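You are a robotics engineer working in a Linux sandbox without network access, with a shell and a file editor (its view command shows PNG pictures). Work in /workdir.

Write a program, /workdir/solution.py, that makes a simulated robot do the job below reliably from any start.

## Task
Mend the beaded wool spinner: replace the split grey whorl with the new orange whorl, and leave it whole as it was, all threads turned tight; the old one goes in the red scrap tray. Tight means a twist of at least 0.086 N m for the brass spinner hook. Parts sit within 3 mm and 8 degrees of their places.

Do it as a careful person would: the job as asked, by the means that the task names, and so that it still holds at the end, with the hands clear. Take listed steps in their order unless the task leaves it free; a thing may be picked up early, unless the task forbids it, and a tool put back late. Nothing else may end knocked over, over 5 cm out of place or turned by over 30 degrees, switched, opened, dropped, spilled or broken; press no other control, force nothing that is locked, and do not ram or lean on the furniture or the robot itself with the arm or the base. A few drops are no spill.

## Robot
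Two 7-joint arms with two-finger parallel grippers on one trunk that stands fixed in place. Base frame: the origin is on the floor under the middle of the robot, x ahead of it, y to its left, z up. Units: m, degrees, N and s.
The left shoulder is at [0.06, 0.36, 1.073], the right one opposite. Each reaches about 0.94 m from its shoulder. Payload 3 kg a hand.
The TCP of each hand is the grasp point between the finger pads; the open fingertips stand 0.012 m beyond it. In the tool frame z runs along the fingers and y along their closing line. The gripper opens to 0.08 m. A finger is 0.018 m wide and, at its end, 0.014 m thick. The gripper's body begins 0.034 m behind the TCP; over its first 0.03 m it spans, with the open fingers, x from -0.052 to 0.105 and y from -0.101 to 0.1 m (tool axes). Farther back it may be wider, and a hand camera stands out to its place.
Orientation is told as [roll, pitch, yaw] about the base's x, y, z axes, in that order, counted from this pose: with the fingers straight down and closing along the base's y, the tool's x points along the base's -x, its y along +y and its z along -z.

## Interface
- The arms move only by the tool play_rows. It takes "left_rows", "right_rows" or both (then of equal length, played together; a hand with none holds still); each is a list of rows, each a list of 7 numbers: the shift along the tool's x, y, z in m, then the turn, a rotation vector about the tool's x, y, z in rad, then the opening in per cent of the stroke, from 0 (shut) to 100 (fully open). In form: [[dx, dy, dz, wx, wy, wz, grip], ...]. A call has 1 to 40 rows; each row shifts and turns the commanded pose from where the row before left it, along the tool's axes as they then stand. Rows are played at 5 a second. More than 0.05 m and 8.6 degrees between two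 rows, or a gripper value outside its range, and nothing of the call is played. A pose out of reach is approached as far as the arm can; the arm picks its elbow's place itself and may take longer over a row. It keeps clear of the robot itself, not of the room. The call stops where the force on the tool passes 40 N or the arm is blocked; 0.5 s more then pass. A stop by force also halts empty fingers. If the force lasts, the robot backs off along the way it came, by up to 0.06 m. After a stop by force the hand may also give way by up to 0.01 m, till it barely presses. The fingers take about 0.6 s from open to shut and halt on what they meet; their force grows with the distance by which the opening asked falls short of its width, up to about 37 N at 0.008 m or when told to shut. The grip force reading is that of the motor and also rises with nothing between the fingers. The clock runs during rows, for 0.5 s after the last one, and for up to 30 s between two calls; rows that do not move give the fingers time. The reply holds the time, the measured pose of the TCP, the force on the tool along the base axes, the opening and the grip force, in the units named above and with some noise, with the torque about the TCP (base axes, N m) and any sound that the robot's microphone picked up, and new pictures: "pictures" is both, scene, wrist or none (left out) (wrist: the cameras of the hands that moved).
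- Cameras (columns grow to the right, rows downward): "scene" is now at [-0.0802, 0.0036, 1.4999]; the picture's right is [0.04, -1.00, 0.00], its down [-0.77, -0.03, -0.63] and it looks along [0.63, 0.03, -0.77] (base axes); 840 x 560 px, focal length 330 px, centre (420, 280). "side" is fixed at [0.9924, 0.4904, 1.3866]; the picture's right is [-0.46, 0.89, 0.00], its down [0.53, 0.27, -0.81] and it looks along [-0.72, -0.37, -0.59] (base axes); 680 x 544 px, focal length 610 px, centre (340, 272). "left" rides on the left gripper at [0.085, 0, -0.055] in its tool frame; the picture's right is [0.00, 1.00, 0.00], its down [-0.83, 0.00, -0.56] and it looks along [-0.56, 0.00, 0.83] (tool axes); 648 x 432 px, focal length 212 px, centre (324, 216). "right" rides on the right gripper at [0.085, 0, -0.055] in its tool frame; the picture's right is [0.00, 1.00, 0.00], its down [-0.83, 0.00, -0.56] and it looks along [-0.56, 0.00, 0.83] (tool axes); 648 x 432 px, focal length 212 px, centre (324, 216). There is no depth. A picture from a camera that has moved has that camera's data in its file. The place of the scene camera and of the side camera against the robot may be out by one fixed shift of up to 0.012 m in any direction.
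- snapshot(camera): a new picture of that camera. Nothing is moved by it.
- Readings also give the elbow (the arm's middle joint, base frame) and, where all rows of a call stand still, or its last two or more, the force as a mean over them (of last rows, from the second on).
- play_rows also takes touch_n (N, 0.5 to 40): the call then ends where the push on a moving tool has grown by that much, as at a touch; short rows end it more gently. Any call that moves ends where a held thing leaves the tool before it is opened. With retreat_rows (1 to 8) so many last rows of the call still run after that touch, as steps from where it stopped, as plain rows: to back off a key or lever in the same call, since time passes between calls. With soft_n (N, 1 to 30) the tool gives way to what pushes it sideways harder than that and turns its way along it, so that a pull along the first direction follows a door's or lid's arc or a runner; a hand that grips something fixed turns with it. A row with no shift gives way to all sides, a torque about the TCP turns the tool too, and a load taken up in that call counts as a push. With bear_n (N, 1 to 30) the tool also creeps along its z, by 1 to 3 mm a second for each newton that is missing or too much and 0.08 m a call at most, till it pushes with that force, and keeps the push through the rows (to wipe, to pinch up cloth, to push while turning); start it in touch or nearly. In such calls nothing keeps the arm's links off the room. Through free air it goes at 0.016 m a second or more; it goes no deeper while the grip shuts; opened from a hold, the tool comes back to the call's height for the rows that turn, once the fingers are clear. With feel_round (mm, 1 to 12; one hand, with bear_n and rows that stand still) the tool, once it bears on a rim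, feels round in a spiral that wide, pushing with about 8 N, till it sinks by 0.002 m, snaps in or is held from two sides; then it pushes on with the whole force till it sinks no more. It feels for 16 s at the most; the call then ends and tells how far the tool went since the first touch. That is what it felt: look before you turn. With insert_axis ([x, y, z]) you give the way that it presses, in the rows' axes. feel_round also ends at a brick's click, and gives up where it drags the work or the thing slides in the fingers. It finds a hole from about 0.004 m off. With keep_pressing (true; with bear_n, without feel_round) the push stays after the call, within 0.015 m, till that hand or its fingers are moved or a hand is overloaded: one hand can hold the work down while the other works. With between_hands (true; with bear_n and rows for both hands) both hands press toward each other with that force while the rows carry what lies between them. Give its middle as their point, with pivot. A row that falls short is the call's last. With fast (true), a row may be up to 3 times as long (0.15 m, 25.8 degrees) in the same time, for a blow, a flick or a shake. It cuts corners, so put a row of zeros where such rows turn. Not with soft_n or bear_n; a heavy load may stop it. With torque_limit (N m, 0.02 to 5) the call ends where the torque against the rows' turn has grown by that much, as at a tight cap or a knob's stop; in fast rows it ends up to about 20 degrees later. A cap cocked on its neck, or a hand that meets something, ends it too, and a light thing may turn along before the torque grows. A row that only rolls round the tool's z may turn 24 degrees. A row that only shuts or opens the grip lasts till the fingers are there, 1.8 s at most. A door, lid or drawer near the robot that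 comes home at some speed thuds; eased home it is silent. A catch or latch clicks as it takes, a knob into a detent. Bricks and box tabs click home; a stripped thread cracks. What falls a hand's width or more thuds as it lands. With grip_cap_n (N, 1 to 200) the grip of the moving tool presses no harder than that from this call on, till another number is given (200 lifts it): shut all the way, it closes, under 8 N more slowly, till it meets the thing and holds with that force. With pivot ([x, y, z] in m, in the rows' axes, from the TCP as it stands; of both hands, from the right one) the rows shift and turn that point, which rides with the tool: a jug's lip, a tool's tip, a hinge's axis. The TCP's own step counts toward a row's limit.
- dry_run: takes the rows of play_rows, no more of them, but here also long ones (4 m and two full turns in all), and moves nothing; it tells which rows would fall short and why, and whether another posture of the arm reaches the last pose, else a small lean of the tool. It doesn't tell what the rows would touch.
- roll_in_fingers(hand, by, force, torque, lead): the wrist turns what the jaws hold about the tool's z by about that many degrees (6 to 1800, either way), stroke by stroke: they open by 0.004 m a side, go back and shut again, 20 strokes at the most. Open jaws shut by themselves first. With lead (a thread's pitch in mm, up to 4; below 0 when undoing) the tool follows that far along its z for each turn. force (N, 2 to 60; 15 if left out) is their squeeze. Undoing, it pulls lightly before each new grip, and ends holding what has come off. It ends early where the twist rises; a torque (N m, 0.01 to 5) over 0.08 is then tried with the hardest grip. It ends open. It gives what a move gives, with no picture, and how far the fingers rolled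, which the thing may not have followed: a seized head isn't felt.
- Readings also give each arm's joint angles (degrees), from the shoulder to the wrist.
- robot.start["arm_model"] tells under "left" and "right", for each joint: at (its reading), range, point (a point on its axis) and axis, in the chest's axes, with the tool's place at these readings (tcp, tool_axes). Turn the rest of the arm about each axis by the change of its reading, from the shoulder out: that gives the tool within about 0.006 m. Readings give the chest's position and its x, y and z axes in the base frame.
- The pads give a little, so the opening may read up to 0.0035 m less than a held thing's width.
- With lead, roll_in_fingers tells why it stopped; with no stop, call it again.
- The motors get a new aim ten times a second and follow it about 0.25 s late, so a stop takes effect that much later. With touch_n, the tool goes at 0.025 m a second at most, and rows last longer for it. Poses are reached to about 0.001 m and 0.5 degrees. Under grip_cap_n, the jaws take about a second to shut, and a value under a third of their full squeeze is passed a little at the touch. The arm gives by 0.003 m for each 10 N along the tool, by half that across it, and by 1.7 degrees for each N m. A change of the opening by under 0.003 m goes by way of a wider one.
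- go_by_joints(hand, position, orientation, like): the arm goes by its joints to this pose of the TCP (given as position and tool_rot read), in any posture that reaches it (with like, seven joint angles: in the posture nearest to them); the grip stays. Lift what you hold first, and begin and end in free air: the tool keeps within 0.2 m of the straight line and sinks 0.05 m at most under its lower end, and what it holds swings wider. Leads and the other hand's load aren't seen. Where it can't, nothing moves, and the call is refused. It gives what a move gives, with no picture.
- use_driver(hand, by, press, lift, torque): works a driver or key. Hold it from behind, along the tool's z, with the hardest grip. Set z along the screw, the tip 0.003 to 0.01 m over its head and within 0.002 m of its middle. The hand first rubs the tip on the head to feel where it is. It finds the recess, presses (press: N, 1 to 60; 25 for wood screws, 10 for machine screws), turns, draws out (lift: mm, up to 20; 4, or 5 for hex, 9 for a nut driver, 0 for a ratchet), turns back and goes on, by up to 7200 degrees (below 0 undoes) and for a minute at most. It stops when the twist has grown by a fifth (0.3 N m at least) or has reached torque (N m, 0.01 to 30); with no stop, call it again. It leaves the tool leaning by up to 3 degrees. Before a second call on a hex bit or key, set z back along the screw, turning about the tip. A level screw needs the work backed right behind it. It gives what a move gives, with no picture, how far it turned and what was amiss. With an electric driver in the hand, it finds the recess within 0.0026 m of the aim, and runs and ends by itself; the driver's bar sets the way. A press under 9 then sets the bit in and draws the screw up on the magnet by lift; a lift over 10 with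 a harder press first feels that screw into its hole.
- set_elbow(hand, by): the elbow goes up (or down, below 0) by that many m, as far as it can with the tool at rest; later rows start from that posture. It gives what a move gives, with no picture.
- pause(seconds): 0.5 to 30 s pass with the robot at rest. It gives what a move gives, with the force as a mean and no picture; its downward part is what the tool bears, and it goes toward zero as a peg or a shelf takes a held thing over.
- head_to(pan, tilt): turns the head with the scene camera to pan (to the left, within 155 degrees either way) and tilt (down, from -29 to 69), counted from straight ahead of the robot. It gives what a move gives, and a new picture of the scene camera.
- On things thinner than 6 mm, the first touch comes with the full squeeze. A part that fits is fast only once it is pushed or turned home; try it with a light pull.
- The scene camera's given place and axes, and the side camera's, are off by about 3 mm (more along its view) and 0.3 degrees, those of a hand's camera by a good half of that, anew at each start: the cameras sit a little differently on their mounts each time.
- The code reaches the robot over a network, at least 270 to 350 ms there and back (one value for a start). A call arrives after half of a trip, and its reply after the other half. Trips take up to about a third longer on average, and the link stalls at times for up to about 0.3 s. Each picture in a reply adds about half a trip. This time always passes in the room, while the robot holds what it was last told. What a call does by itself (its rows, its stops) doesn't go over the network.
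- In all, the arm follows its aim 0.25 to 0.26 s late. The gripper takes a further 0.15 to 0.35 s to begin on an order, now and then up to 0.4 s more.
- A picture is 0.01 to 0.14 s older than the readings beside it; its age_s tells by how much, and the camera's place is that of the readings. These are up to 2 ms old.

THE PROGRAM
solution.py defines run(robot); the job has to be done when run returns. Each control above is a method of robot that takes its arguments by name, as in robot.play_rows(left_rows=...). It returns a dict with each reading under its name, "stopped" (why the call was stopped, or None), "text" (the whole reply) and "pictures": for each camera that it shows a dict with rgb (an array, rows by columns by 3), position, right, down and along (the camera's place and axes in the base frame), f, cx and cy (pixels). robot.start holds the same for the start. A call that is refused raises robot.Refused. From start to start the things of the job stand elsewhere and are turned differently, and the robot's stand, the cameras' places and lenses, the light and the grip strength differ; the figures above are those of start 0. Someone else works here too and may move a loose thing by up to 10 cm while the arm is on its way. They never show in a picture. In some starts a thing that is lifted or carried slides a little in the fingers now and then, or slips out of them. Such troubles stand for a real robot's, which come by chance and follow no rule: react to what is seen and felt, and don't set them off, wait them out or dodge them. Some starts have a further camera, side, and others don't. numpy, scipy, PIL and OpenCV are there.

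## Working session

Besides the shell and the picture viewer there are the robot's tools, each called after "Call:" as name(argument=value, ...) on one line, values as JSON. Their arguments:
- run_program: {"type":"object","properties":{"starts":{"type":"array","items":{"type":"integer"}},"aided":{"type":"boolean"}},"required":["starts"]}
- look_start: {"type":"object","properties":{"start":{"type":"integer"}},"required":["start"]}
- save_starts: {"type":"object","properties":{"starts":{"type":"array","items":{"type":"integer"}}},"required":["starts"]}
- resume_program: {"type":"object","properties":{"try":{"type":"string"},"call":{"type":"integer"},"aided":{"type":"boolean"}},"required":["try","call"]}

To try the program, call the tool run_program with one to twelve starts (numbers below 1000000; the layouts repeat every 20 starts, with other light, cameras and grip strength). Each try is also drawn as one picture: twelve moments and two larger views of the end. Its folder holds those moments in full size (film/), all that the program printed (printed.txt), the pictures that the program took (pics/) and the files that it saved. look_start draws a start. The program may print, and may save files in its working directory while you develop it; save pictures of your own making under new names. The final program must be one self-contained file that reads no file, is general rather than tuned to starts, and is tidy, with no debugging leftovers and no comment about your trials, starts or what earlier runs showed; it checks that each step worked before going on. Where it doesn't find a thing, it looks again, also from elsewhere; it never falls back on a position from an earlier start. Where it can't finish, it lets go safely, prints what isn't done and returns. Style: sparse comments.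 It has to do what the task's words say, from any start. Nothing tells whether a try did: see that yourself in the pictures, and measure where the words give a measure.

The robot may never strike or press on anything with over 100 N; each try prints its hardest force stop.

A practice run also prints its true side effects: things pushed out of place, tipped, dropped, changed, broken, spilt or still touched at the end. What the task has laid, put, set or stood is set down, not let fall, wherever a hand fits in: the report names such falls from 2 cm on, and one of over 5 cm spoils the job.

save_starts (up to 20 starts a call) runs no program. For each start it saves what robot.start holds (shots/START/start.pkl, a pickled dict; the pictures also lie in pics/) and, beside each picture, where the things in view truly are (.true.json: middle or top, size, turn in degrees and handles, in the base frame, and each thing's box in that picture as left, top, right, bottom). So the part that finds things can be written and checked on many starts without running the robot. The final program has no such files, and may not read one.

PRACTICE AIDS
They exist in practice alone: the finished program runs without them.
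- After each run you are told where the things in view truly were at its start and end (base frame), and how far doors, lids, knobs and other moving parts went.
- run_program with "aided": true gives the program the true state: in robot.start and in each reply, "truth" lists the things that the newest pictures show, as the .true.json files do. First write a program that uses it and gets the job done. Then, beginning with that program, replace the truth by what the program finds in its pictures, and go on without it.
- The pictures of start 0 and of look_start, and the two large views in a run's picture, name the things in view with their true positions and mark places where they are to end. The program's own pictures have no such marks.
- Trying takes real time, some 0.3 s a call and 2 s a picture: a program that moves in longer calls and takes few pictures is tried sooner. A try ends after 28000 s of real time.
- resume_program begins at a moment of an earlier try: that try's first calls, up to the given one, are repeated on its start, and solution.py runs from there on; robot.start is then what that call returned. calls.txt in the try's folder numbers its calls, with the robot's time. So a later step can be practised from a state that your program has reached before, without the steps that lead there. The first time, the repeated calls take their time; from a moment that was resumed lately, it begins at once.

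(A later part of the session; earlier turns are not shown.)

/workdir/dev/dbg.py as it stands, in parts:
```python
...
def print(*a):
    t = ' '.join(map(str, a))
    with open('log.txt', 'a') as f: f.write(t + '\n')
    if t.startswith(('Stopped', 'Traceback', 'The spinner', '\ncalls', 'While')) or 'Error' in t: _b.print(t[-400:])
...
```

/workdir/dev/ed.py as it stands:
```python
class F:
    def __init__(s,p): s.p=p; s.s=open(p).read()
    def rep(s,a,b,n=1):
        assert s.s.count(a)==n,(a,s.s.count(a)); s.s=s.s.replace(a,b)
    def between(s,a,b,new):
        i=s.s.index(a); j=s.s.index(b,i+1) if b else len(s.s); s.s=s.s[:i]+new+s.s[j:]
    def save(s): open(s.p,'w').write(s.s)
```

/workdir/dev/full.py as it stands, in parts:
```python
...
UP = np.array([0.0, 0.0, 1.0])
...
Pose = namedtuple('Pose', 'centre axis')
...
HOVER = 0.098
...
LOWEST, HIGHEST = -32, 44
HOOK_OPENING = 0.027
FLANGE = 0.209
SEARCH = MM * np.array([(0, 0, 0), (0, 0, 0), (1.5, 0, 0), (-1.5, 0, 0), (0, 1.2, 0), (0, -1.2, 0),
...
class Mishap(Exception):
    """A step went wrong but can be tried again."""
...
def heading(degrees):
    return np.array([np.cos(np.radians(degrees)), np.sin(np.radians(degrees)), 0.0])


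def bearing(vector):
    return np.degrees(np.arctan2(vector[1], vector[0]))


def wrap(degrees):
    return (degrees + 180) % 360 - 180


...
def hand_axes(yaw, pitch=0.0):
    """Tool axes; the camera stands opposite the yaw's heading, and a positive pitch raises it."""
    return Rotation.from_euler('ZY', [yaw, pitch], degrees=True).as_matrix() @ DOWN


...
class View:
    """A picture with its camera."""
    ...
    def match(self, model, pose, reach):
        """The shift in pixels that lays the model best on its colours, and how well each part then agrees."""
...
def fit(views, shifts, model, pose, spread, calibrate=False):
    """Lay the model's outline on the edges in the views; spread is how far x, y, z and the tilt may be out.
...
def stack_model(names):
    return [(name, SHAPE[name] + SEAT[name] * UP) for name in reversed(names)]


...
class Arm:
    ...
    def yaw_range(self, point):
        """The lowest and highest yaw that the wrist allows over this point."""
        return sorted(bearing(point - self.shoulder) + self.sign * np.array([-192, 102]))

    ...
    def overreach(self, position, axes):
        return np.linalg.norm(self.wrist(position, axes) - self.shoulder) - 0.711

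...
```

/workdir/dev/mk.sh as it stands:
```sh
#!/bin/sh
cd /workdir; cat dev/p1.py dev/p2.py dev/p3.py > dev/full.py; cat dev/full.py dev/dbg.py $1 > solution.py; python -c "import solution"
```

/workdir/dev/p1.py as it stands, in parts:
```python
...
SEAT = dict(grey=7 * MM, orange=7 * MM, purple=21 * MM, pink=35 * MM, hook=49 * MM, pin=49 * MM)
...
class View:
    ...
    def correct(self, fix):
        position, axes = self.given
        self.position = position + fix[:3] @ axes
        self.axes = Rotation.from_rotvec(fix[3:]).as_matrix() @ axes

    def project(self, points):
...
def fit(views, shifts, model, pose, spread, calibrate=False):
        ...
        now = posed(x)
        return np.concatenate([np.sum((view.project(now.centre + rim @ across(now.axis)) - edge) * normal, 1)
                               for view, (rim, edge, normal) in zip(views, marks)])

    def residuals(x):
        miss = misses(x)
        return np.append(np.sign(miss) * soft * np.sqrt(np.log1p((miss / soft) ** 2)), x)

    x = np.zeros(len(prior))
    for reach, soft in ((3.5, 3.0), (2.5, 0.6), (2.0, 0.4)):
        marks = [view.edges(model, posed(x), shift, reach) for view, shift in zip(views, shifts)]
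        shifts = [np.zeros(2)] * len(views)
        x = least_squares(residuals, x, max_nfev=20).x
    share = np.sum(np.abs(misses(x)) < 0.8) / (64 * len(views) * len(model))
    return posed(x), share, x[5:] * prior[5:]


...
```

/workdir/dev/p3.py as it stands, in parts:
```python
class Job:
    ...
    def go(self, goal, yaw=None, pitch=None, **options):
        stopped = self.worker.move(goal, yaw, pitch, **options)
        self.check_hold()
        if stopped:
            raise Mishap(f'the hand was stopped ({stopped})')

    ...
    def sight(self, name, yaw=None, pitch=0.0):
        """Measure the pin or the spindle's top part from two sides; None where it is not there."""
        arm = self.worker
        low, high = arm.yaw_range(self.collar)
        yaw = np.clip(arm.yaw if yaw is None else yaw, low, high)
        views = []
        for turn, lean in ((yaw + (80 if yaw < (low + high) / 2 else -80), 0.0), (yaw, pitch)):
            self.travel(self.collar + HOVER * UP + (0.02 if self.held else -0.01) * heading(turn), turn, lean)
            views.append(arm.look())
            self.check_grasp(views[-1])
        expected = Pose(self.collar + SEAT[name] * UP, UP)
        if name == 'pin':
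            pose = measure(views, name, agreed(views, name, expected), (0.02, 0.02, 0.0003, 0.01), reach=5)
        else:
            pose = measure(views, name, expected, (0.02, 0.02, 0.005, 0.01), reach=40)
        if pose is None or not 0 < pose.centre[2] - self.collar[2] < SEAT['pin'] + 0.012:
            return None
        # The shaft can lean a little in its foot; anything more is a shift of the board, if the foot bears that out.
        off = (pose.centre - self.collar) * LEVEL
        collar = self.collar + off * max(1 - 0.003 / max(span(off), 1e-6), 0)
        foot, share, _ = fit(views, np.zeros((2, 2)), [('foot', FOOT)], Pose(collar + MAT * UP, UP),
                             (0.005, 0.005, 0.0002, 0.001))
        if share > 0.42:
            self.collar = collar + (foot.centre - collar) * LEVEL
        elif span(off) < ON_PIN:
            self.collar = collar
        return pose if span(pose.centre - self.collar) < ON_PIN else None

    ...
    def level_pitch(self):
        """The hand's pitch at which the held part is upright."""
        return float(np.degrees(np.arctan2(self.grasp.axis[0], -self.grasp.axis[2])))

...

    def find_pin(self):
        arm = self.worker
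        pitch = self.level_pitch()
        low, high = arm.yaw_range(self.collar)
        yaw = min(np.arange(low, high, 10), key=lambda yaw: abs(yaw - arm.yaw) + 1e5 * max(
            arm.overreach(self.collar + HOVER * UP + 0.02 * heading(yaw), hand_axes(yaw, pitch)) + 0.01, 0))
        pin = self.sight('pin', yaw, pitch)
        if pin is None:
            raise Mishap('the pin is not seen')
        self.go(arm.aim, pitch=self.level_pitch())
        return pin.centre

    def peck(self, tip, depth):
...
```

View /tmp/a.png

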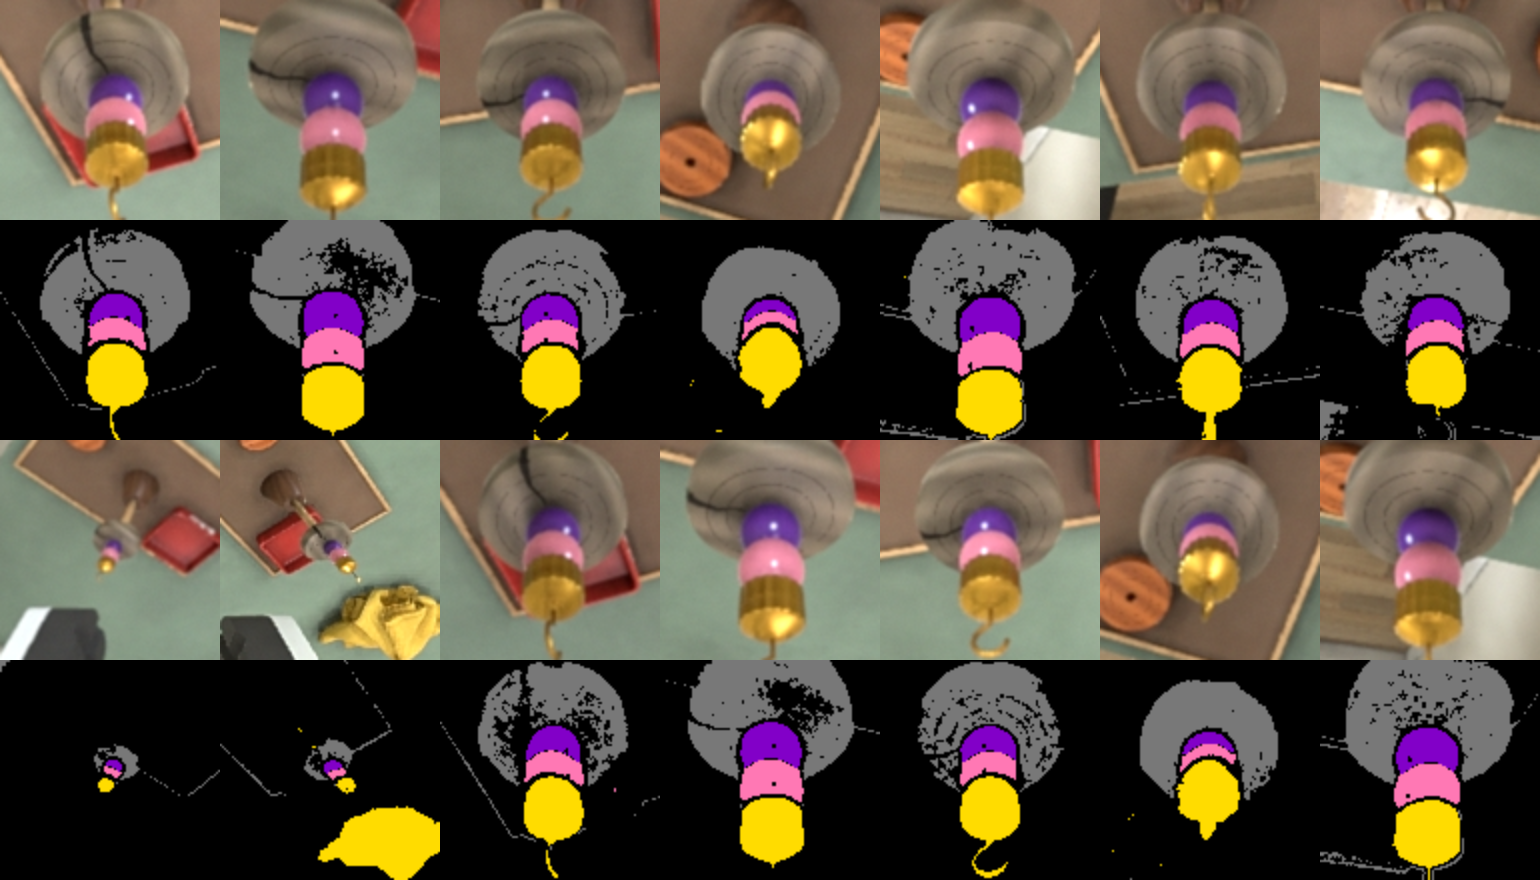

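```bash
cd /workdir && cat > dev/t29.py <<'EOF'
import sys,pickle,glob; sys.path.insert(0,'dev')
from full import *
np.set_printoptions(suppress=True, precision=4, linewidth=200)
def load(f):
    d=pickle.load(open(f,'rb')); return d,View(list(d['pictures'].values())[0],d['fix'],d['mat'])
model=stack_model(['grey','purple','pink','hook'])
for ids in ([4,6,8,10,12,14,16],[25,27,29,31,33,35,37]):
    ds,views=zip(*[load(f'runs/037_start217/q{n:04d}.pkl') for n in ids])
    print('start',ds[0]['collar'],ds[0]['fix']*1e3,[t['centre'] for t in ds[0]['truth'] if t['name']=='purple spinner bead'])
    pose=Pose(ds[0]['collar'],UP)
    for it in range(6):
        m=[v.match(model,pose,40) for v in views]
        good=[(v,s) for v,(s,sc) in zip(views,m) if sc.mean()>0.35]
        pose,share,fix=fit(*zip(*good),model,pose,(0.02,0.02,0.02,0.01),calibrate=True)
        print(it,[tuple(s) for _,s in good],pose.centre,pose.axis,round(share,3),fix*1e3)
EOF
python dev/t29.py 2>&1 | sed 's/np.int64//g'
```

```text
start [0.638  0.0763 0.8574] [0. 0. 0. 0. 0. 0.] [[0.638, 0.076, 0.884]]
0 [((1), (-1)), ((0), (1)), ((-1), (0)), ((0), (-1)), ((0), (4)), ((0), (1)), ((2), (1))] [0.6368 0.076  0.8633] [ 0.0037 -0.0024  1.    ] 0.601 [-0.5943  3.2566 -2.1871  0.0773  0.2654  0.6035]
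1 [((0), (0)), ((0), (0)), ((0), (0)), ((0), (0)), ((0), (1)), ((0), (0)), ((0), (0))] [0.6366 0.0759 0.8571] [ 0.0074 -0.0018  1.    ] 0.273 [-0.7927 -2.3849  1.5096 -0.4918 -1.1487  0.4837]
2 [((0), (-3)), ((0), (-1)), ((0), (-3)), ((0), (-6)), ((0), (0)), ((-1), (-4)), ((0), (-4))] [0.6368 0.076  0.8633] [ 0.0046 -0.0023  1.    ] 0.6 [-0.5616  3.2537 -2.2395  0.1059  0.5868  0.7953]
3 [((0), (0)), ((0), (0)), ((0), (0)), ((0), (0)), ((0), (1)), ((0), (0)), ((0), (0))] [0.6365 0.0759 0.8567] [ 0.0082 -0.0005  1.    ] 0.29 [-0.7996 -2.5461  1.2936 -0.2967 -1.1855  0.3264]
4 [((0), (-3)), ((0), (-1)), ((0), (-3)), ((0), (-6)), ((0), (0)), ((-1), (-4)), ((0), (-4))] [0.6368 0.076  0.8632] [ 0.0061 -0.0031  1.    ] 0.599 [-0.5787  3.2299 -2.4029 -0.1673  0.4579  0.8951]
5 [((0), (0)), ((0), (0)), ((0), (0)), ((0), (0)), ((0), (1)), ((0), (0)), ((0), (0))] [0.6365 0.0758 0.8567] [ 0.0085 -0.0002  1.    ] 0.295 [-0.8177 -2.5127  1.3679 -0.0224 -1.3254  0.1566]
start [0.638  0.0748 0.8566] [-0.7927 -2.3849  1.5096 -0.4918 -1.1487  0.4837] [[0.638, 0.076, 0.884]]
0 [((2), (-4)), ((1), (-2)), ((0), (-5)), ((-2), (-6)), ((-3), (-1)), ((-3), (-2)), ((-1), (-1))] [0.6369 0.0761 0.8626] [ 0.005  -0.0032  1.    ] 0.609 [-0.5863  2.7193 -1.964   0.3219 -0.6939  2.1158]
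1 [((0), (0)), ((0), (0)), ((0), (0)), ((0), (0)), ((0), (1)), ((0), (0)), ((0), (0))] [0.6367 0.0762 0.8612] [ 0.0084 -0.0028  1.    ] 0.473 [-0.6098  1.6312 -1.5293 -0.5202 -0.7086  3.0014]
2 [((0), (-1)), ((0), (0)), ((0), (-1)), ((0), (-1)), ((0), (0)), ((0), (0)), ((0), (-1))] [0.6368 0.0761 0.8626] [ 0.0057 -0.0033  1.    ] 0.616 [-0.5625  2.747  -1.8381  0.2139 -0.4622  2.4947]
3 [((0), (0)), ((0), (0)), ((0), (0)), ((0), (0)), ((0), (0)), ((0), (0)), ((0), (0))] [0.6368 0.0762 0.8616] [ 0.0079 -0.0026  1.    ] 0.511 [-0.5586  2.07   -1.7168 -0.9144 -0.4815  2.7967]
4 [((0), (-1)), ((0), (0)), ((0), (0)), ((0), (0)), ((0), (0)), ((0), (0)), ((0), (0))] [0.6368 0.0761 0.8626] [ 0.0059 -0.0031  1.    ] 0.609 [-0.5446  2.7278 -1.8459  0.0649 -0.3098  2.5479]
5 [((0), (0)), ((0), (0)), ((0), (0)), ((0), (0)), ((0), (1)), ((0), (0)), ((0), (0))] [0.6367 0.0762 0.8613] [ 0.0089 -0.0025  1.    ] 0.479 [-0.5984  1.7525 -1.5692 -0.6458 -0.6527  3.0875]
```

```bash
cd /workdir && cat > /tmp/e.py <<'EOF'
import sys; sys.path.insert(0,'dev')
from ed import F
f=F('dev/p1.py')
f.rep("""        position, axes = self.given
        self.position = position + fix[:3] @ axes
""","""        position, axes = self.given
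        self.fix = fix
        self.position = position + fix[:3] @ axes
""")
f.rep("""    x = np.zeros(len(prior))
""","""    x = np.append(np.zeros(5), views[0].fix if calibrate else []) / prior
""")
f.save()
EOF
python /tmp/e.py && sh dev/mk.sh && python dev/t29.py 2>&1 | sed 's/np.int64//g' | sed -E 's/\[\(\(.*\)\)\]//' && cat > dev/t30.py <<'EOF'
import sys,pickle,glob,re; sys.path.insert(0,'dev')
import importlib
M=importlib.import_module(sys.argv[1]); globals().update({k:v for k,v in vars(M).items() if not k.startswith('__')})
from multiprocessing import Pool
np.set_printoptions(suppress=True, precision=2, linewidth=200)
model=stack_model(['grey','purple','pink','hook'])
def one(r):
    ds=[pickle.load(open(f,'rb')) for f in sorted(glob.glob(r+'/q00[01]*.pkl'))]
    ds=[d for d in ds if d['mat'] is None and d['collar'] is not None and not np.any(d['fix'])]
    if len(ds)<4 or not ds[0]['truth']: return None
    views=[View(list(d['pictures'].values())[0]) for d in ds]
    true=np.array([t['centre'] for t in ds[0]['truth'] if t['name']=='purple spinner bead'][0])-SEAT['purple']*UP
    pose=Pose(ds[0]['collar'],UP); out=[]
    for it in range(3):
        m=[v.match(model,pose,40) for v in views]
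        good=[(v,s) for v,(s,sc) in zip(views,m) if sc.mean()>0.35]
        pose,share,fix=fit(*zip(*good),model,pose,(0.02,0.02,0.02,0.01),calibrate=True)
        out.append([*(pose.centre-true)*1e3,share])
    return out
if __name__=='__main__':
    R=np.array([x for x in Pool(2).map(one,sorted(glob.glob('runs/028_*')+glob.glob('runs/03[127]_*'))) if x])
    print(len(R))
    for it in range(3): print(it,'mean',R[:,it].mean(0),'sd',R[:,it].std(0),'min',R[:,it].min(0),'max',R[:,it].max(0))
EOF
python dev/t30.py final_v1; python dev/t30.py full
```

```text
start [0.638  0.0763 0.8574] [0. 0. 0. 0. 0. 0.] [[0.638, 0.076, 0.884]]
0  [0.6368 0.076  0.8633] [ 0.0037 -0.0024  1.    ] 0.601 [-0.5943  3.2566 -2.1871  0.0773  0.2654  0.6035]
1  [0.6368 0.076  0.8634] [ 0.0037 -0.0023  1.    ] 0.6 [-0.5783  3.2506 -2.175   0.2677  0.4446  0.7236]
2  [0.6368 0.076  0.8634] [ 0.0039 -0.0021  1.    ] 0.603 [-0.5691  3.2543 -2.1657  0.2767  0.5129  0.7183]
3  [0.6368 0.076  0.8634] [ 0.004  -0.0021  1.    ] 0.605 [-0.5699  3.266  -2.1759  0.1637  0.495   0.6368]
4  [0.6368 0.076  0.8634] [ 0.0042 -0.002   1.    ] 0.6 [-0.5713  3.2647 -2.1867  0.1761  0.5009  0.7342]
5  [0.6368 0.076  0.8634] [ 0.0039 -0.0021  1.    ] 0.602 [-0.5692  3.2493 -2.1817  0.2691  0.5173  0.7572]
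start [0.638  0.0748 0.8566] [-0.7927 -2.3849  1.5096 -0.4918 -1.1487  0.4837] [[0.638, 0.076, 0.884]]
0  [0.6369 0.0761 0.8627] [ 0.0048 -0.003   1.    ] 0.614 [-0.5603  2.7734 -1.8015  0.2138 -0.5001  2.2216]
1  [0.6369 0.0761 0.8627] [ 0.0053 -0.0032  1.    ] 0.613 [-0.5519  2.7802 -1.8098  0.1434 -0.4195  2.2862]
2  [0.6368 0.0761 0.8626] [ 0.0055 -0.0035  1.    ] 0.612 [-0.5507  2.7694 -1.8453  0.1455 -0.4163  2.2589]
3  [0.6369 0.0761 0.8627] [ 0.0054 -0.0036  1.    ] 0.615 [-0.5482  2.7763 -1.8363  0.1407 -0.4032  2.2342]
4  [0.6368 0.0761 0.8626] [ 0.0057 -0.0035  1.    ] 0.613 [-0.5433  2.7604 -1.8183  0.1641 -0.3702  2.2748]
5  [0.6368 0.0761 0.8626] [ 0.0056 -0.0035  1.    ] 0.613 [-0.5574  2.7646 -1.8264  0.1311 -0.4682  2.342 ]
42
0 mean [ 0.02 -0.1  -0.13  0.62] sd [0.58 0.59 0.3  0.02] min [-1.16 -1.21 -0.72  0.57] max [1.17 1.   0.62 0.65]
1 mean [ 0.01 -0.1  -0.27  0.61] sd [0.59 0.59 0.93 0.06] min [-1.38 -1.22 -5.91  0.27] max [1.18 1.   0.67 0.65]
2 mean [ 0.02 -0.1  -0.13  0.62] sd [0.58 0.59 0.3  0.02] min [-1.19 -1.22 -0.72  0.57] max [1.17 0.99 0.67 0.65]
42
0 mean [ 0.02 -0.1  -0.13  0.62] sd [0.58 0.59 0.3  0.02] min [-1.16 -1.21 -0.72  0.57] max [1.17 1.   0.62 0.65]
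1 mean [ 0.02 -0.1  -0.12  0.62] sd [0.58 0.59 0.3  0.02] min [-1.16 -1.22 -0.68  0.57] max [1.18 1.   0.67 0.65]
2 mean [ 0.02 -0.1  -0.12  0.62] sd [0.58 0.59 0.3  0.02] min [-1.16 -1.22 -0.69  0.57] max [1.18 1.   0.66 0.65]
```

```bash
cd /workdir && cat > /tmp/e.py <<'EOF'
import sys; sys.path.insert(0,'dev')
from ed import F
f=F('dev/p3.py')
f.between("    def find_pin(self):","        if pin is None:\n            raise Mishap('the pin is not seen')\n        self.go(arm.aim, pitch",
'''    def find_pin(self):
        """Measure the pin from sides in easy reach where the hook, brass like the pin, does not lie behind it."""
        arm, pitch = self.worker, self.level_pitch()
        to_hook = bearing(self.loose['hook'].centre - self.collar)

        def drawbacks(yaw):
            too_far = arm.overreach(self.collar + HOVER * UP + 0.02 * heading(yaw), hand_axes(yaw, pitch))
            in_line = any(abs(wrap(yaw + turn - to_hook)) < 12 for turn in (-SIDE_VIEW, 0, SIDE_VIEW))
            return max(too_far, -0.01), in_line, abs(yaw - arm.yaw)

        pin = self.sight('pin', min(np.arange(*arm.yaw_range(self.collar), 10), key=drawbacks), pitch)
''')
f.rep("((yaw + (80 if yaw < (low + high) / 2 else -80), 0.0), (yaw, pitch))","((yaw + (SIDE_VIEW if yaw < (low + high) / 2 else -SIDE_VIEW), 0.0), (yaw, pitch))")
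f.save()
f=F('dev/p1.py')
f.rep("HOOK_OPENING = 0.027\n","SIDE_VIEW = 80\nHOOK_OPENING = 0.027\n")
f.save()
EOF
python /tmp/e.py && sh dev/mk.sh && diff dev/final_v1.py dev/full.py; awk 'length>120' dev/full.py; python -m pyflakes dev/full.py 2>/dev/null; for i in 1 2 3; do cp dev/p$i.py dev/p${i}_v7.bak; done; cp dev/full.py dev/final_v2.py; cp dev/full.py solution.py; md5sum solution.py; grep -nE "open\(|pickle|truth|print\(" solution.py
```

```text
58a59
> SIDE_VIEW = 80
141a143
>         self.fix = fix
256c258
<     x = np.zeros(len(prior))
---
>     x = np.append(np.zeros(5), views[0].fix if calibrate else []) / prior
741c743
<         for turn, lean in ((yaw + (80 if yaw < (low + high) / 2 else -80), 0.0), (yaw, pitch)):
---
>         for turn, lean in ((yaw + (SIDE_VIEW if yaw < (low + high) / 2 else -SIDE_VIEW), 0.0), (yaw, pitch)):
804c806
<             pose = measure([view], name, pose, (0.003, 0.003, 0.0002, 0.003)) or pose
---
>             pose = measure([view], name, pose, (0.0003, 0.0003, 0.00005, 0.003), reach=3) or pose
822c824
<             seen = measure([view], self.held, pose, [0.003] * 4, reach=25)
---
>             seen = measure([view], self.held, pose, (0.0002, 0.0002, 0.004, 0.003), reach=25)
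979,984c981,990
<         arm = self.worker
<         pitch = self.level_pitch()
<         low, high = arm.yaw_range(self.collar)
<         yaw = min(np.arange(low, high, 10), key=lambda yaw: abs(yaw - arm.yaw) + 1e5 * max(
<             arm.overreach(self.collar + HOVER * UP + 0.02 * heading(yaw), hand_axes(yaw, pitch)) + 0.01, 0))
<         pin = self.sight('pin', yaw, pitch)
---
>         """Measure the pin from sides in easy reach where the hook, brass like the pin, does not lie behind it."""
>         arm, pitch = self.worker, self.level_pitch()
>         to_hook = bearing(self.loose['hook'].centre - self.collar)
> 
>         def drawbacks(yaw):
>             too_far = arm.overreach(self.collar + HOVER * UP + 0.02 * heading(yaw), hand_axes(yaw, pitch))
>             in_line = any(abs(wrap(yaw + turn - to_hook)) < 12 for turn in (-SIDE_VIEW, 0, SIDE_VIEW))
>             return max(too_far, -0.01), in_line, abs(yaw - arm.yaw)
> 
>         pin = self.sight('pin', min(np.arange(*arm.yaw_range(self.collar), 10), key=drawbacks), pitch)
1013a1020
>                 self.check_grasp(arm.look())
1228c1235
<             return lambda: self.bring(name, put, arrived)
---
>             return partial(self.bring, name, put, arrived)
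4556d34fc4e2598b39205f693d00a291  solution.py
1226:                print(f'While clearing the hands: {trouble}')
1256:                print(f'Could not {title}: {mishap}. Trying again.')
1268:        print(f'Stopped: {trouble}. Not done: {"; ".join(title for title, _ in to_do)}.')
1270:        print('The spinner is mended.')
```

Call:
run_program(starts=[304,305,306,307,308,309,310,311,316,317,318,319])

```text
start 304: the program ran to its end; ended at 1045 s after 555 calls; force stops 0; side effects: none; picture: runs/038_start304/film.png
truly, at the start (base frame, m): new orange whorl middle [0.557, -0.097, 0.756], turned -91.0 degrees; purple spinner bead middle [0.567, 0.006, 0.884], turned -135.0 degrees; pink spinner bead middle [0.567, 0.006, 0.898], turned -135.0 degrees; brass spinner hook middle [0.567, 0.006, 0.92], turned -135.0 degrees; split grey whorl middle [0.567, 0.006, 0.87], turned -135.0 degrees; red scrap tray inside top [0.66, 0.057, 0.752], turned -135.0 degrees; spinner shaft middle [0.567, 0.006, 0.83], turned -135.0 degrees
truly, at the end (base frame, m): new orange whorl middle [0.568, 0.006, 0.87], turned -91.0 degrees; purple spinner bead middle [0.568, 0.006, 0.884], turned -56.0 degrees; pink spinner bead middle [0.568, 0.006, 0.898], turned -27.0 degrees; brass spinner hook middle [0.569, 0.006, 0.92], turned 125.0 degrees; split grey whorl middle [0.662, 0.055, 0.759], turned -147.0 degrees; red scrap tray inside top [0.662, 0.057, 0.752], turned -135.0 degrees
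The spinner is mended.

start 305: the program ran to its end; ended at 1030 s after 548 calls; force stops 0; side effects: none; picture: runs/038_start305/film.png
truly, at the start (base frame, m): new orange whorl middle [0.588, 0.118, 0.756], turned 13.0 degrees; purple spinner bead middle [0.602, 0.041, 0.884], turned -135.0 degrees; pink spinner bead middle [0.602, 0.041, 0.898], turned -135.0 degrees; brass spinner hook middle [0.602, 0.041, 0.92], turned -135.0 degrees; split grey whorl middle [0.602, 0.041, 0.87], turned -135.0 degrees; red scrap tray inside top [0.696, 0.092, 0.752], turned -135.0 degrees; spinner shaft middle [0.602, 0.041, 0.83], turned -135.0 degrees; brown mending board middle [0.606, 0.045, 0.766], turned -135.0 degrees
truly, at the end (base frame, m): new orange whorl middle [0.601, 0.04, 0.87], turned 3.0 degrees; purple spinner bead middle [0.601, 0.04, 0.884], turned 130.0 degrees; pink spinner bead middle [0.602, 0.04, 0.898], turned -56.0 degrees; brass spinner hook middle [0.602, 0.04, 0.92], turned 132.0 degrees; split grey whorl middle [0.696, 0.091, 0.759], turned -137.0 degrees; red scrap tray inside top [0.695, 0.091, 0.752], turned -135.0 degrees
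The spinner is mended.

start 306: the program ran to its end; ended at 1003 s after 558 calls; force stops 0; side effects: none; picture: runs/038_start306/film.png
truly, at the start (base frame, m): new orange whorl middle [0.484, 0.012, 0.755], turned -71.0 degrees; purple spinner bead middle [0.567, 0.006, 0.884], turned -135.0 degrees; pink spinner bead middle [0.567, 0.006, 0.898], turned -135.0 degrees; brass spinner hook middle [0.567, 0.006, 0.92], turned -135.0 degrees; split grey whorl middle [0.567, 0.006, 0.87], turned -135.0 degrees; red scrap tray inside top [0.637, 0.061, 0.754], turned 94.0 degrees; spinner shaft middle [0.567, 0.006, 0.83], turned -135.0 degrees; brown mending board middle [0.571, 0.009, 0.766], turned -135.0 degrees; red scrap tray middle [0.637, 0.061, 0.761], turned 94.0 degrees
truly, at the end (base frame, m): new orange whorl middle [0.567, 0.006, 0.87], turned -73.0 degrees; purple spinner bead middle [0.566, 0.006, 0.884], turned 159.0 degrees; pink spinner bead middle [0.566, 0.006, 0.898], turned -137.0 degrees; brass spinner hook middle [0.567, 0.006, 0.92], turned 91.0 degrees; split grey whorl middle [0.635, 0.061, 0.761], turned -84.0 degrees; red scrap tray inside top [0.636, 0.06, 0.754], turned 94.0 degrees
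The spinner is mended.

start 307: the program ran to its end; ended at 1052 s after 559 calls; force stops 0; side effects: none; picture: runs/038_start307/film.png
truly, at the start (base frame, m): new orange whorl middle [0.602, -0.012, 0.755], turned 56.0 degrees; purple spinner bead middle [0.673, -0.03, 0.884], turned -135.0 degrees; pink spinner bead middle [0.673, -0.03, 0.898], turned -135.0 degrees; brass spinner hook middle [0.673, -0.03, 0.92], turned -135.0 degrees; split grey whorl middle [0.673, -0.03, 0.87], turned -135.0 degrees; red scrap tray inside top [0.767, 0.021, 0.752], turned -135.0 degrees; spinner shaft middle [0.673, -0.03, 0.83], turned -135.0 degrees; red scrap tray middle [0.767, 0.021, 0.759], turned -135.0 degrees
truly, at the end (base frame, m): new orange whorl middle [0.672, -0.032, 0.87], turned 46.0 degrees; purple spinner bead middle [0.672, -0.032, 0.884], turned -44.0 degrees; pink spinner bead middle [0.672, -0.032, 0.898], turned 45.0 degrees; brass spinner hook middle [0.671, -0.031, 0.92], turned 93.0 degrees; split grey whorl middle [0.766, 0.02, 0.759], turned -146.0 degrees; red scrap tray inside top [0.765, 0.02, 0.752], turned -135.0 degrees
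The spinner is mended.

start 308: the program ran to its end; ended at 1044 s after 540 calls; force stops 0; side effects: none; picture: runs/038_start308/film.png
truly, at the start (base frame, m): new orange whorl middle [0.548, -0.005, 0.755], turned 150.0 degrees; purple spinner bead middle [0.602, -0.03, 0.884], turned -135.0 degrees; pink spinner bead middle [0.602, -0.03, 0.898], turned -135.0 degrees; brass spinner hook middle [0.602, -0.03, 0.92], turned -135.0 degrees; split grey whorl middle [0.602, -0.03, 0.87], turned -135.0 degrees; red scrap tray inside top [0.668, 0.034, 0.752], turned -41.0 degrees; spinner shaft middle [0.602, -0.03, 0.83], turned -135.0 degrees; red scrap tray middle [0.668, 0.034, 0.759], turned -41.0 degrees; brown mending board middle [0.606, -0.026, 0.766], turned -135.0 degrees
truly, at the end (base frame, m): new orange whorl middle [0.601, -0.031, 0.87], turned 150.0 degrees; purple spinner bead middle [0.602, -0.031, 0.884], turned -68.0 degrees; pink spinner bead middle [0.602, -0.031, 0.898], turned -39.0 degrees; brass spinner hook middle [0.601, -0.031, 0.92], turned 125.0 degrees; split grey whorl middle [0.665, 0.033, 0.759], turned -148.0 degrees; red scrap tray inside top [0.667, 0.032, 0.752], turned -41.0 degrees
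The spinner is mended.

start 309: the program ran to its end; ended at 965 s after 524 calls; force stops 0; side effects: none; picture: runs/038_start309/film.png
truly, at the start (base frame, m): new orange whorl middle [0.623, -0.1, 0.756], turned -88.0 degrees; purple spinner bead middle [0.602, -0.03, 0.884], turned -135.0 degrees; pink spinner bead middle [0.602, -0.03, 0.898], turned -135.0 degrees; brass spinner hook middle [0.602, -0.03, 0.92], turned -135.0 degrees; split grey whorl middle [0.602, -0.03, 0.87], turned -135.0 degrees; red scrap tray inside top [0.696, 0.021, 0.752], turned -135.0 degrees; spinner shaft middle [0.602, -0.03, 0.83], turned -135.0 degrees; brown mending board middle [0.606, -0.026, 0.766], turned -135.0 degrees
truly, at the end (base frame, m): new orange whorl middle [0.602, -0.031, 0.87], turned -90.0 degrees; purple spinner bead middle [0.602, -0.031, 0.884], turned 13.0 degrees; pink spinner bead middle [0.602, -0.031, 0.898], turned -61.0 degrees; brass spinner hook middle [0.602, -0.031, 0.92], turned 122.0 degrees; split grey whorl middle [0.695, 0.022, 0.759], turned -142.0 degrees; red scrap tray inside top [0.695, 0.02, 0.752], turned -135.0 degrees
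Could not take off the purple bead: it is no longer in the fingers. Trying again.
The spinner is mended.

start 310: the program ran to its end; ended at 1058 s after 552 calls; force stops 0; side effects: none; picture: runs/038_start310/film.png
truly, at the start (base frame, m): new orange whorl middle [0.595, 0.012, 0.756], turned -175.0 degrees; purple spinner bead middle [0.602, 0.112, 0.884], turned -135.0 degrees; pink spinner bead middle [0.602, 0.112, 0.898], turned -135.0 degrees; brass spinner hook middle [0.602, 0.112, 0.92], turned -135.0 degrees; split grey whorl middle [0.602, 0.112, 0.87], turned -135.0 degrees; red scrap tray inside top [0.696, 0.163, 0.752], turned -135.0 degrees; spinner shaft middle [0.602, 0.112, 0.83], turned -135.0 degrees; brown mending board middle [0.606, 0.115, 0.766], turned -135.0 degrees
truly, at the end (base frame, m): new orange whorl middle [0.604, 0.109, 0.87], turned -170.0 degrees; purple spinner bead middle [0.604, 0.109, 0.884], turned 95.0 degrees; pink spinner bead middle [0.604, 0.109, 0.898], turned -37.0 degrees; brass spinner hook middle [0.603, 0.109, 0.92], turned 136.0 degrees; split grey whorl middle [0.695, 0.16, 0.759], turned -156.0 degrees; red scrap tray inside top [0.697, 0.16, 0.752], turned -135.0 degrees
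The spinner is mended.

start 311: the program ran to its end; ended at 1100 s after 585 calls; force stops 0; side effects: none; picture: runs/038_start311/film.png
truly, at the start (base frame, m): new orange whorl middle [0.618, 0.049, 0.755], turned 35.0 degrees; purple spinner bead middle [0.602, 0.112, 0.884], turned -135.0 degrees; pink spinner bead middle [0.602, 0.112, 0.898], turned -135.0 degrees; brass spinner hook middle [0.602, 0.112, 0.92], turned -135.0 degrees; split grey whorl middle [0.602, 0.112, 0.87], turned -135.0 degrees; red scrap tray inside top [0.666, 0.171, 0.752], turned 55.0 degrees; spinner shaft middle [0.602, 0.112, 0.83], turned -135.0 degrees; red scrap tray middle [0.666, 0.171, 0.759], turned 55.0 degrees; brown mending board middle [0.606, 0.115, 0.766], turned -135.0 degrees
truly, at the end (base frame, m): new orange whorl middle [0.603, 0.112, 0.87], turned 38.0 degrees; purple spinner bead middle [0.603, 0.113, 0.884], turned 97.0 degrees; pink spinner bead middle [0.603, 0.113, 0.898], turned -39.0 degrees; brass spinner hook middle [0.603, 0.112, 0.92], turned 128.0 degrees; split grey whorl middle [0.664, 0.172, 0.759], turned -143.0 degrees; red scrap tray inside top [0.666, 0.173, 0.752], turned 55.0 degrees
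Could not put on the pink bead: it is no longer where it was seen. Trying again.
The spinner is mended.

start 316: the program ran to its end; ended at 1203 s after 640 calls; force stops 0; side effects: none; picture: runs/038_start316/film.png
truly, at the start (base frame, m): new orange whorl middle [0.518, 0.058, 0.755], turned -123.0 degrees; purple spinner bead middle [0.602, 0.112, 0.884], turned -135.0 degrees; pink spinner bead middle [0.602, 0.112, 0.898], turned -135.0 degrees; brass spinner hook middle [0.602, 0.112, 0.92], turned -135.0 degrees; split grey whorl middle [0.602, 0.112, 0.87], turned -135.0 degrees; red scrap tray inside top [0.696, 0.163, 0.752], turned -135.0 degrees; spinner shaft middle [0.602, 0.112, 0.83], turned -135.0 degrees; red scrap tray middle [0.696, 0.163, 0.759], turned -135.0 degrees; brown mending board middle [0.606, 0.115, 0.766], turned -135.0 degrees
truly, at the end (base frame, m): new orange whorl middle [0.603, 0.114, 0.87], turned -121.0 degrees; purple spinner bead middle [0.603, 0.114, 0.884], turned -165.0 degrees; pink spinner bead middle [0.603, 0.114, 0.898], turned -38.0 degrees; brass spinner hook middle [0.603, 0.113, 0.92], turned -89.0 degrees; split grey whorl middle [0.695, 0.162, 0.759], turned -159.0 degrees; red scrap tray inside top [0.696, 0.163, 0.752], turned -135.0 degrees
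Could not take off the purple bead: it is no longer in the fingers. Trying again.
Could not put on the purple bead: there is no room for the hand. Trying again.
The spinner is mended.

start 317: the program ran to its end; ended at 1066 s after 552 calls; force stops 0; side effects: none; picture: runs/038_start317/film.png
truly, at the start (base frame, m): new orange whorl middle [0.549, 0.021, 0.755], turned 120.0 degrees; purple spinner bead middle [0.638, 0.076, 0.884], turned -135.0 degrees; pink spinner bead middle [0.638, 0.076, 0.898], turned -135.0 degrees; brass spinner hook middle [0.638, 0.076, 0.92], turned -135.0 degrees; split grey whorl middle [0.638, 0.076, 0.87], turned -135.0 degrees; red scrap tray inside top [0.731, 0.127, 0.752], turned -135.0 degrees; spinner shaft middle [0.638, 0.076, 0.83], turned -135.0 degrees; brown mending board middle [0.641, 0.08, 0.766], turned -135.0 degrees
truly, at the end (base frame, m): new orange whorl middle [0.636, 0.075, 0.87], turned 123.0 degrees; purple spinner bead middle [0.636, 0.075, 0.884], turned -47.0 degrees; pink spinner bead middle [0.636, 0.075, 0.898], turned -38.0 degrees; brass spinner hook middle [0.637, 0.075, 0.92], turned 94.0 degrees; split grey whorl middle [0.726, 0.125, 0.759], turned -159.0 degrees; red scrap tray inside top [0.728, 0.126, 0.752], turned -135.0 degrees
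The spinner is mended.

start 318: the program ran to its end; ended at 1020 s after 550 calls; force stops 0; side effects: none; picture: runs/038_start318/film.png
truly, at the start (base frame, m): new orange whorl middle [0.688, -0.031, 0.755], turned 82.0 degrees; purple spinner bead middle [0.747, -0.045, 0.884], turned -90.0 degrees; pink spinner bead middle [0.747, -0.045, 0.898], turned -90.0 degrees; brass spinner hook middle [0.747, -0.045, 0.92], turned -90.0 degrees; split grey whorl middle [0.747, -0.045, 0.87], turned -90.0 degrees; red scrap tray inside top [0.777, 0.057, 0.752], turned -90.0 degrees; spinner shaft middle [0.747, -0.045, 0.83], turned -90.0 degrees; yellow beaded t-shirt middle [0.757, 0.342, 0.762], its own corners (two of the hem, then the upper outer ends) [[0.701, 0.296, 0.756], [0.704, 0.328, 0.741], [0.76, 0.313, 0.741], [0.703, 0.446, 0.741]], the middle of its top edge [0.792, 0.358, 0.744], 23% lying open; red scrap tray middle [0.777, 0.057, 0.759], turned -90.0 degrees; brown mending board middle [0.747, -0.04, 0.766], turned -90.0 degrees
truly, at the end (base frame, m): new orange whorl middle [0.743, -0.043, 0.87], turned 81.0 degrees; purple spinner bead middle [0.743, -0.043, 0.884], turned -102.0 degrees; pink spinner bead middle [0.743, -0.043, 0.898], turned -28.0 degrees; brass spinner hook middle [0.743, -0.043, 0.92], turned 125.0 degrees; split grey whorl middle [0.774, 0.061, 0.759], turned 160.0 degrees; red scrap tray inside top [0.775, 0.059, 0.752], turned -90.0 degrees
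The spinner is mended.

start 319: the program ran to its end; ended at 1140 s after 608 calls; force stops 0; side effects: none; picture: runs/038_start319/film.png
truly, at the start (base frame, m): new orange whorl middle [0.645, -0.164, 0.747], turned -82.0 degrees; purple spinner bead middle [0.638, 0.006, 0.884], turned -135.0 degrees; pink spinner bead middle [0.638, 0.006, 0.898], turned -135.0 degrees; brass spinner hook middle [0.638, 0.006, 0.92], turned -135.0 degrees; split grey whorl middle [0.638, 0.006, 0.87], turned -135.0 degrees; red scrap tray inside top [0.674, 0.094, 0.752], turned 125.0 degrees; spinner shaft middle [0.638, 0.006, 0.83], turned -135.0 degrees; brown mending board middle [0.641, 0.009, 0.766], turned -135.0 degrees; red scrap tray middle [0.674, 0.094, 0.759], turned 125.0 degrees
truly, at the end (base frame, m): new orange whorl middle [0.637, 0.005, 0.87], turned -102.0 degrees; purple spinner bead middle [0.637, 0.004, 0.884], turned 179.0 degrees; pink spinner bead middle [0.637, 0.004, 0.898], turned 39.0 degrees; brass spinner hook middle [0.637, 0.004, 0.92], turned 93.0 degrees; split grey whorl middle [0.675, 0.093, 0.759], turned 106.0 degrees; red scrap tray inside top [0.674, 0.093, 0.752], turned 125.0 degrees
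Could not put on the new orange whorl: it is no longer where it was seen. Trying again.
The spinner is mended.
```

```bash
cd /workdir && md5sum solution.py dev/final_v2.py && ls runs/038_start316 && for r in runs/038_*; do echo "$r: $(grep -ci torque $r/calls.txt) torque lines; heard: $(grep -ciE 'thud|crack' $r/calls.txt)"; done; tail -42 runs/038_start316/calls.txt | cut -c1-220
```

```text
4556d34fc4e2598b39205f693d00a291  solution.py
4556d34fc4e2598b39205f693d00a291  dev/final_v2.py
calls.txt
film
film.png
pics
printed.txt
solution.py
runs/038_start304: 0 torque lines; heard: 0
runs/038_start305: 0 torque lines; heard: 0
runs/038_start306: 0 torque lines; heard: 0
runs/038_start307: 0 torque lines; heard: 0
runs/038_start308: 0 torque lines; heard: 0
runs/038_start309: 0 torque lines; heard: 0
runs/038_start310: 0 torque lines; heard: 0
runs/038_start311: 0 torque lines; heard: 0
runs/038_start316: 0 torque lines; heard: 0
runs/038_start317: 0 torque lines; heard: 0
runs/038_start318: 0 torque lines; heard: 0
runs/038_start319: 0 torque lines; heard: 0
599 1132.0 s play_rows
600 1133.8 s play_rows
601 1135.3 s play_rows
602 1136.7 s play_rows
603 1138.3 s play_rows
604 1139.4 s play_rows
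605 1140.8 s play_rows
606 1142.1 s play_rows
607 1143.9 s play_rows
608 1145.2 s play_rows
609 1146.6 s play_rows
610 1148.1 s play_rows
611 1150.1 s play_rows
612 1153.9 s go_by_joints
613 1157.0 s play_rows
614 1157.3 s snapshot
615 1160.6 s play_rows
616 1161.0 s snapshot
617 1162.3 s play_rows
618 1163.4 s play_rows
619 1165.9 s play_rows
620 1167.0 s play_rows
621 1168.0 s play_rows
622 1169.1 s play_rows
623 1170.2 s play_rows
624 1172.0 s play_rows
625 1173.1 s play_rows
626 1174.2 s play_rows
627 1175.2 s play_rows
628 1176.5 s play_rows
629 1177.8 s play_rows
630 1180.9 s play_rows
631 1181.3 s snapshot
632 1184.6 s play_rows
633 1185.0 s snapshot
634 1188.5 s play_rows
635 1188.9 s snapshot
636 1192.7 s play_rows
637 1193.1 s snapshot
638 1196.8 s play_rows
639 1197.2 s snapshot
640 1203.0 s play_rows
```

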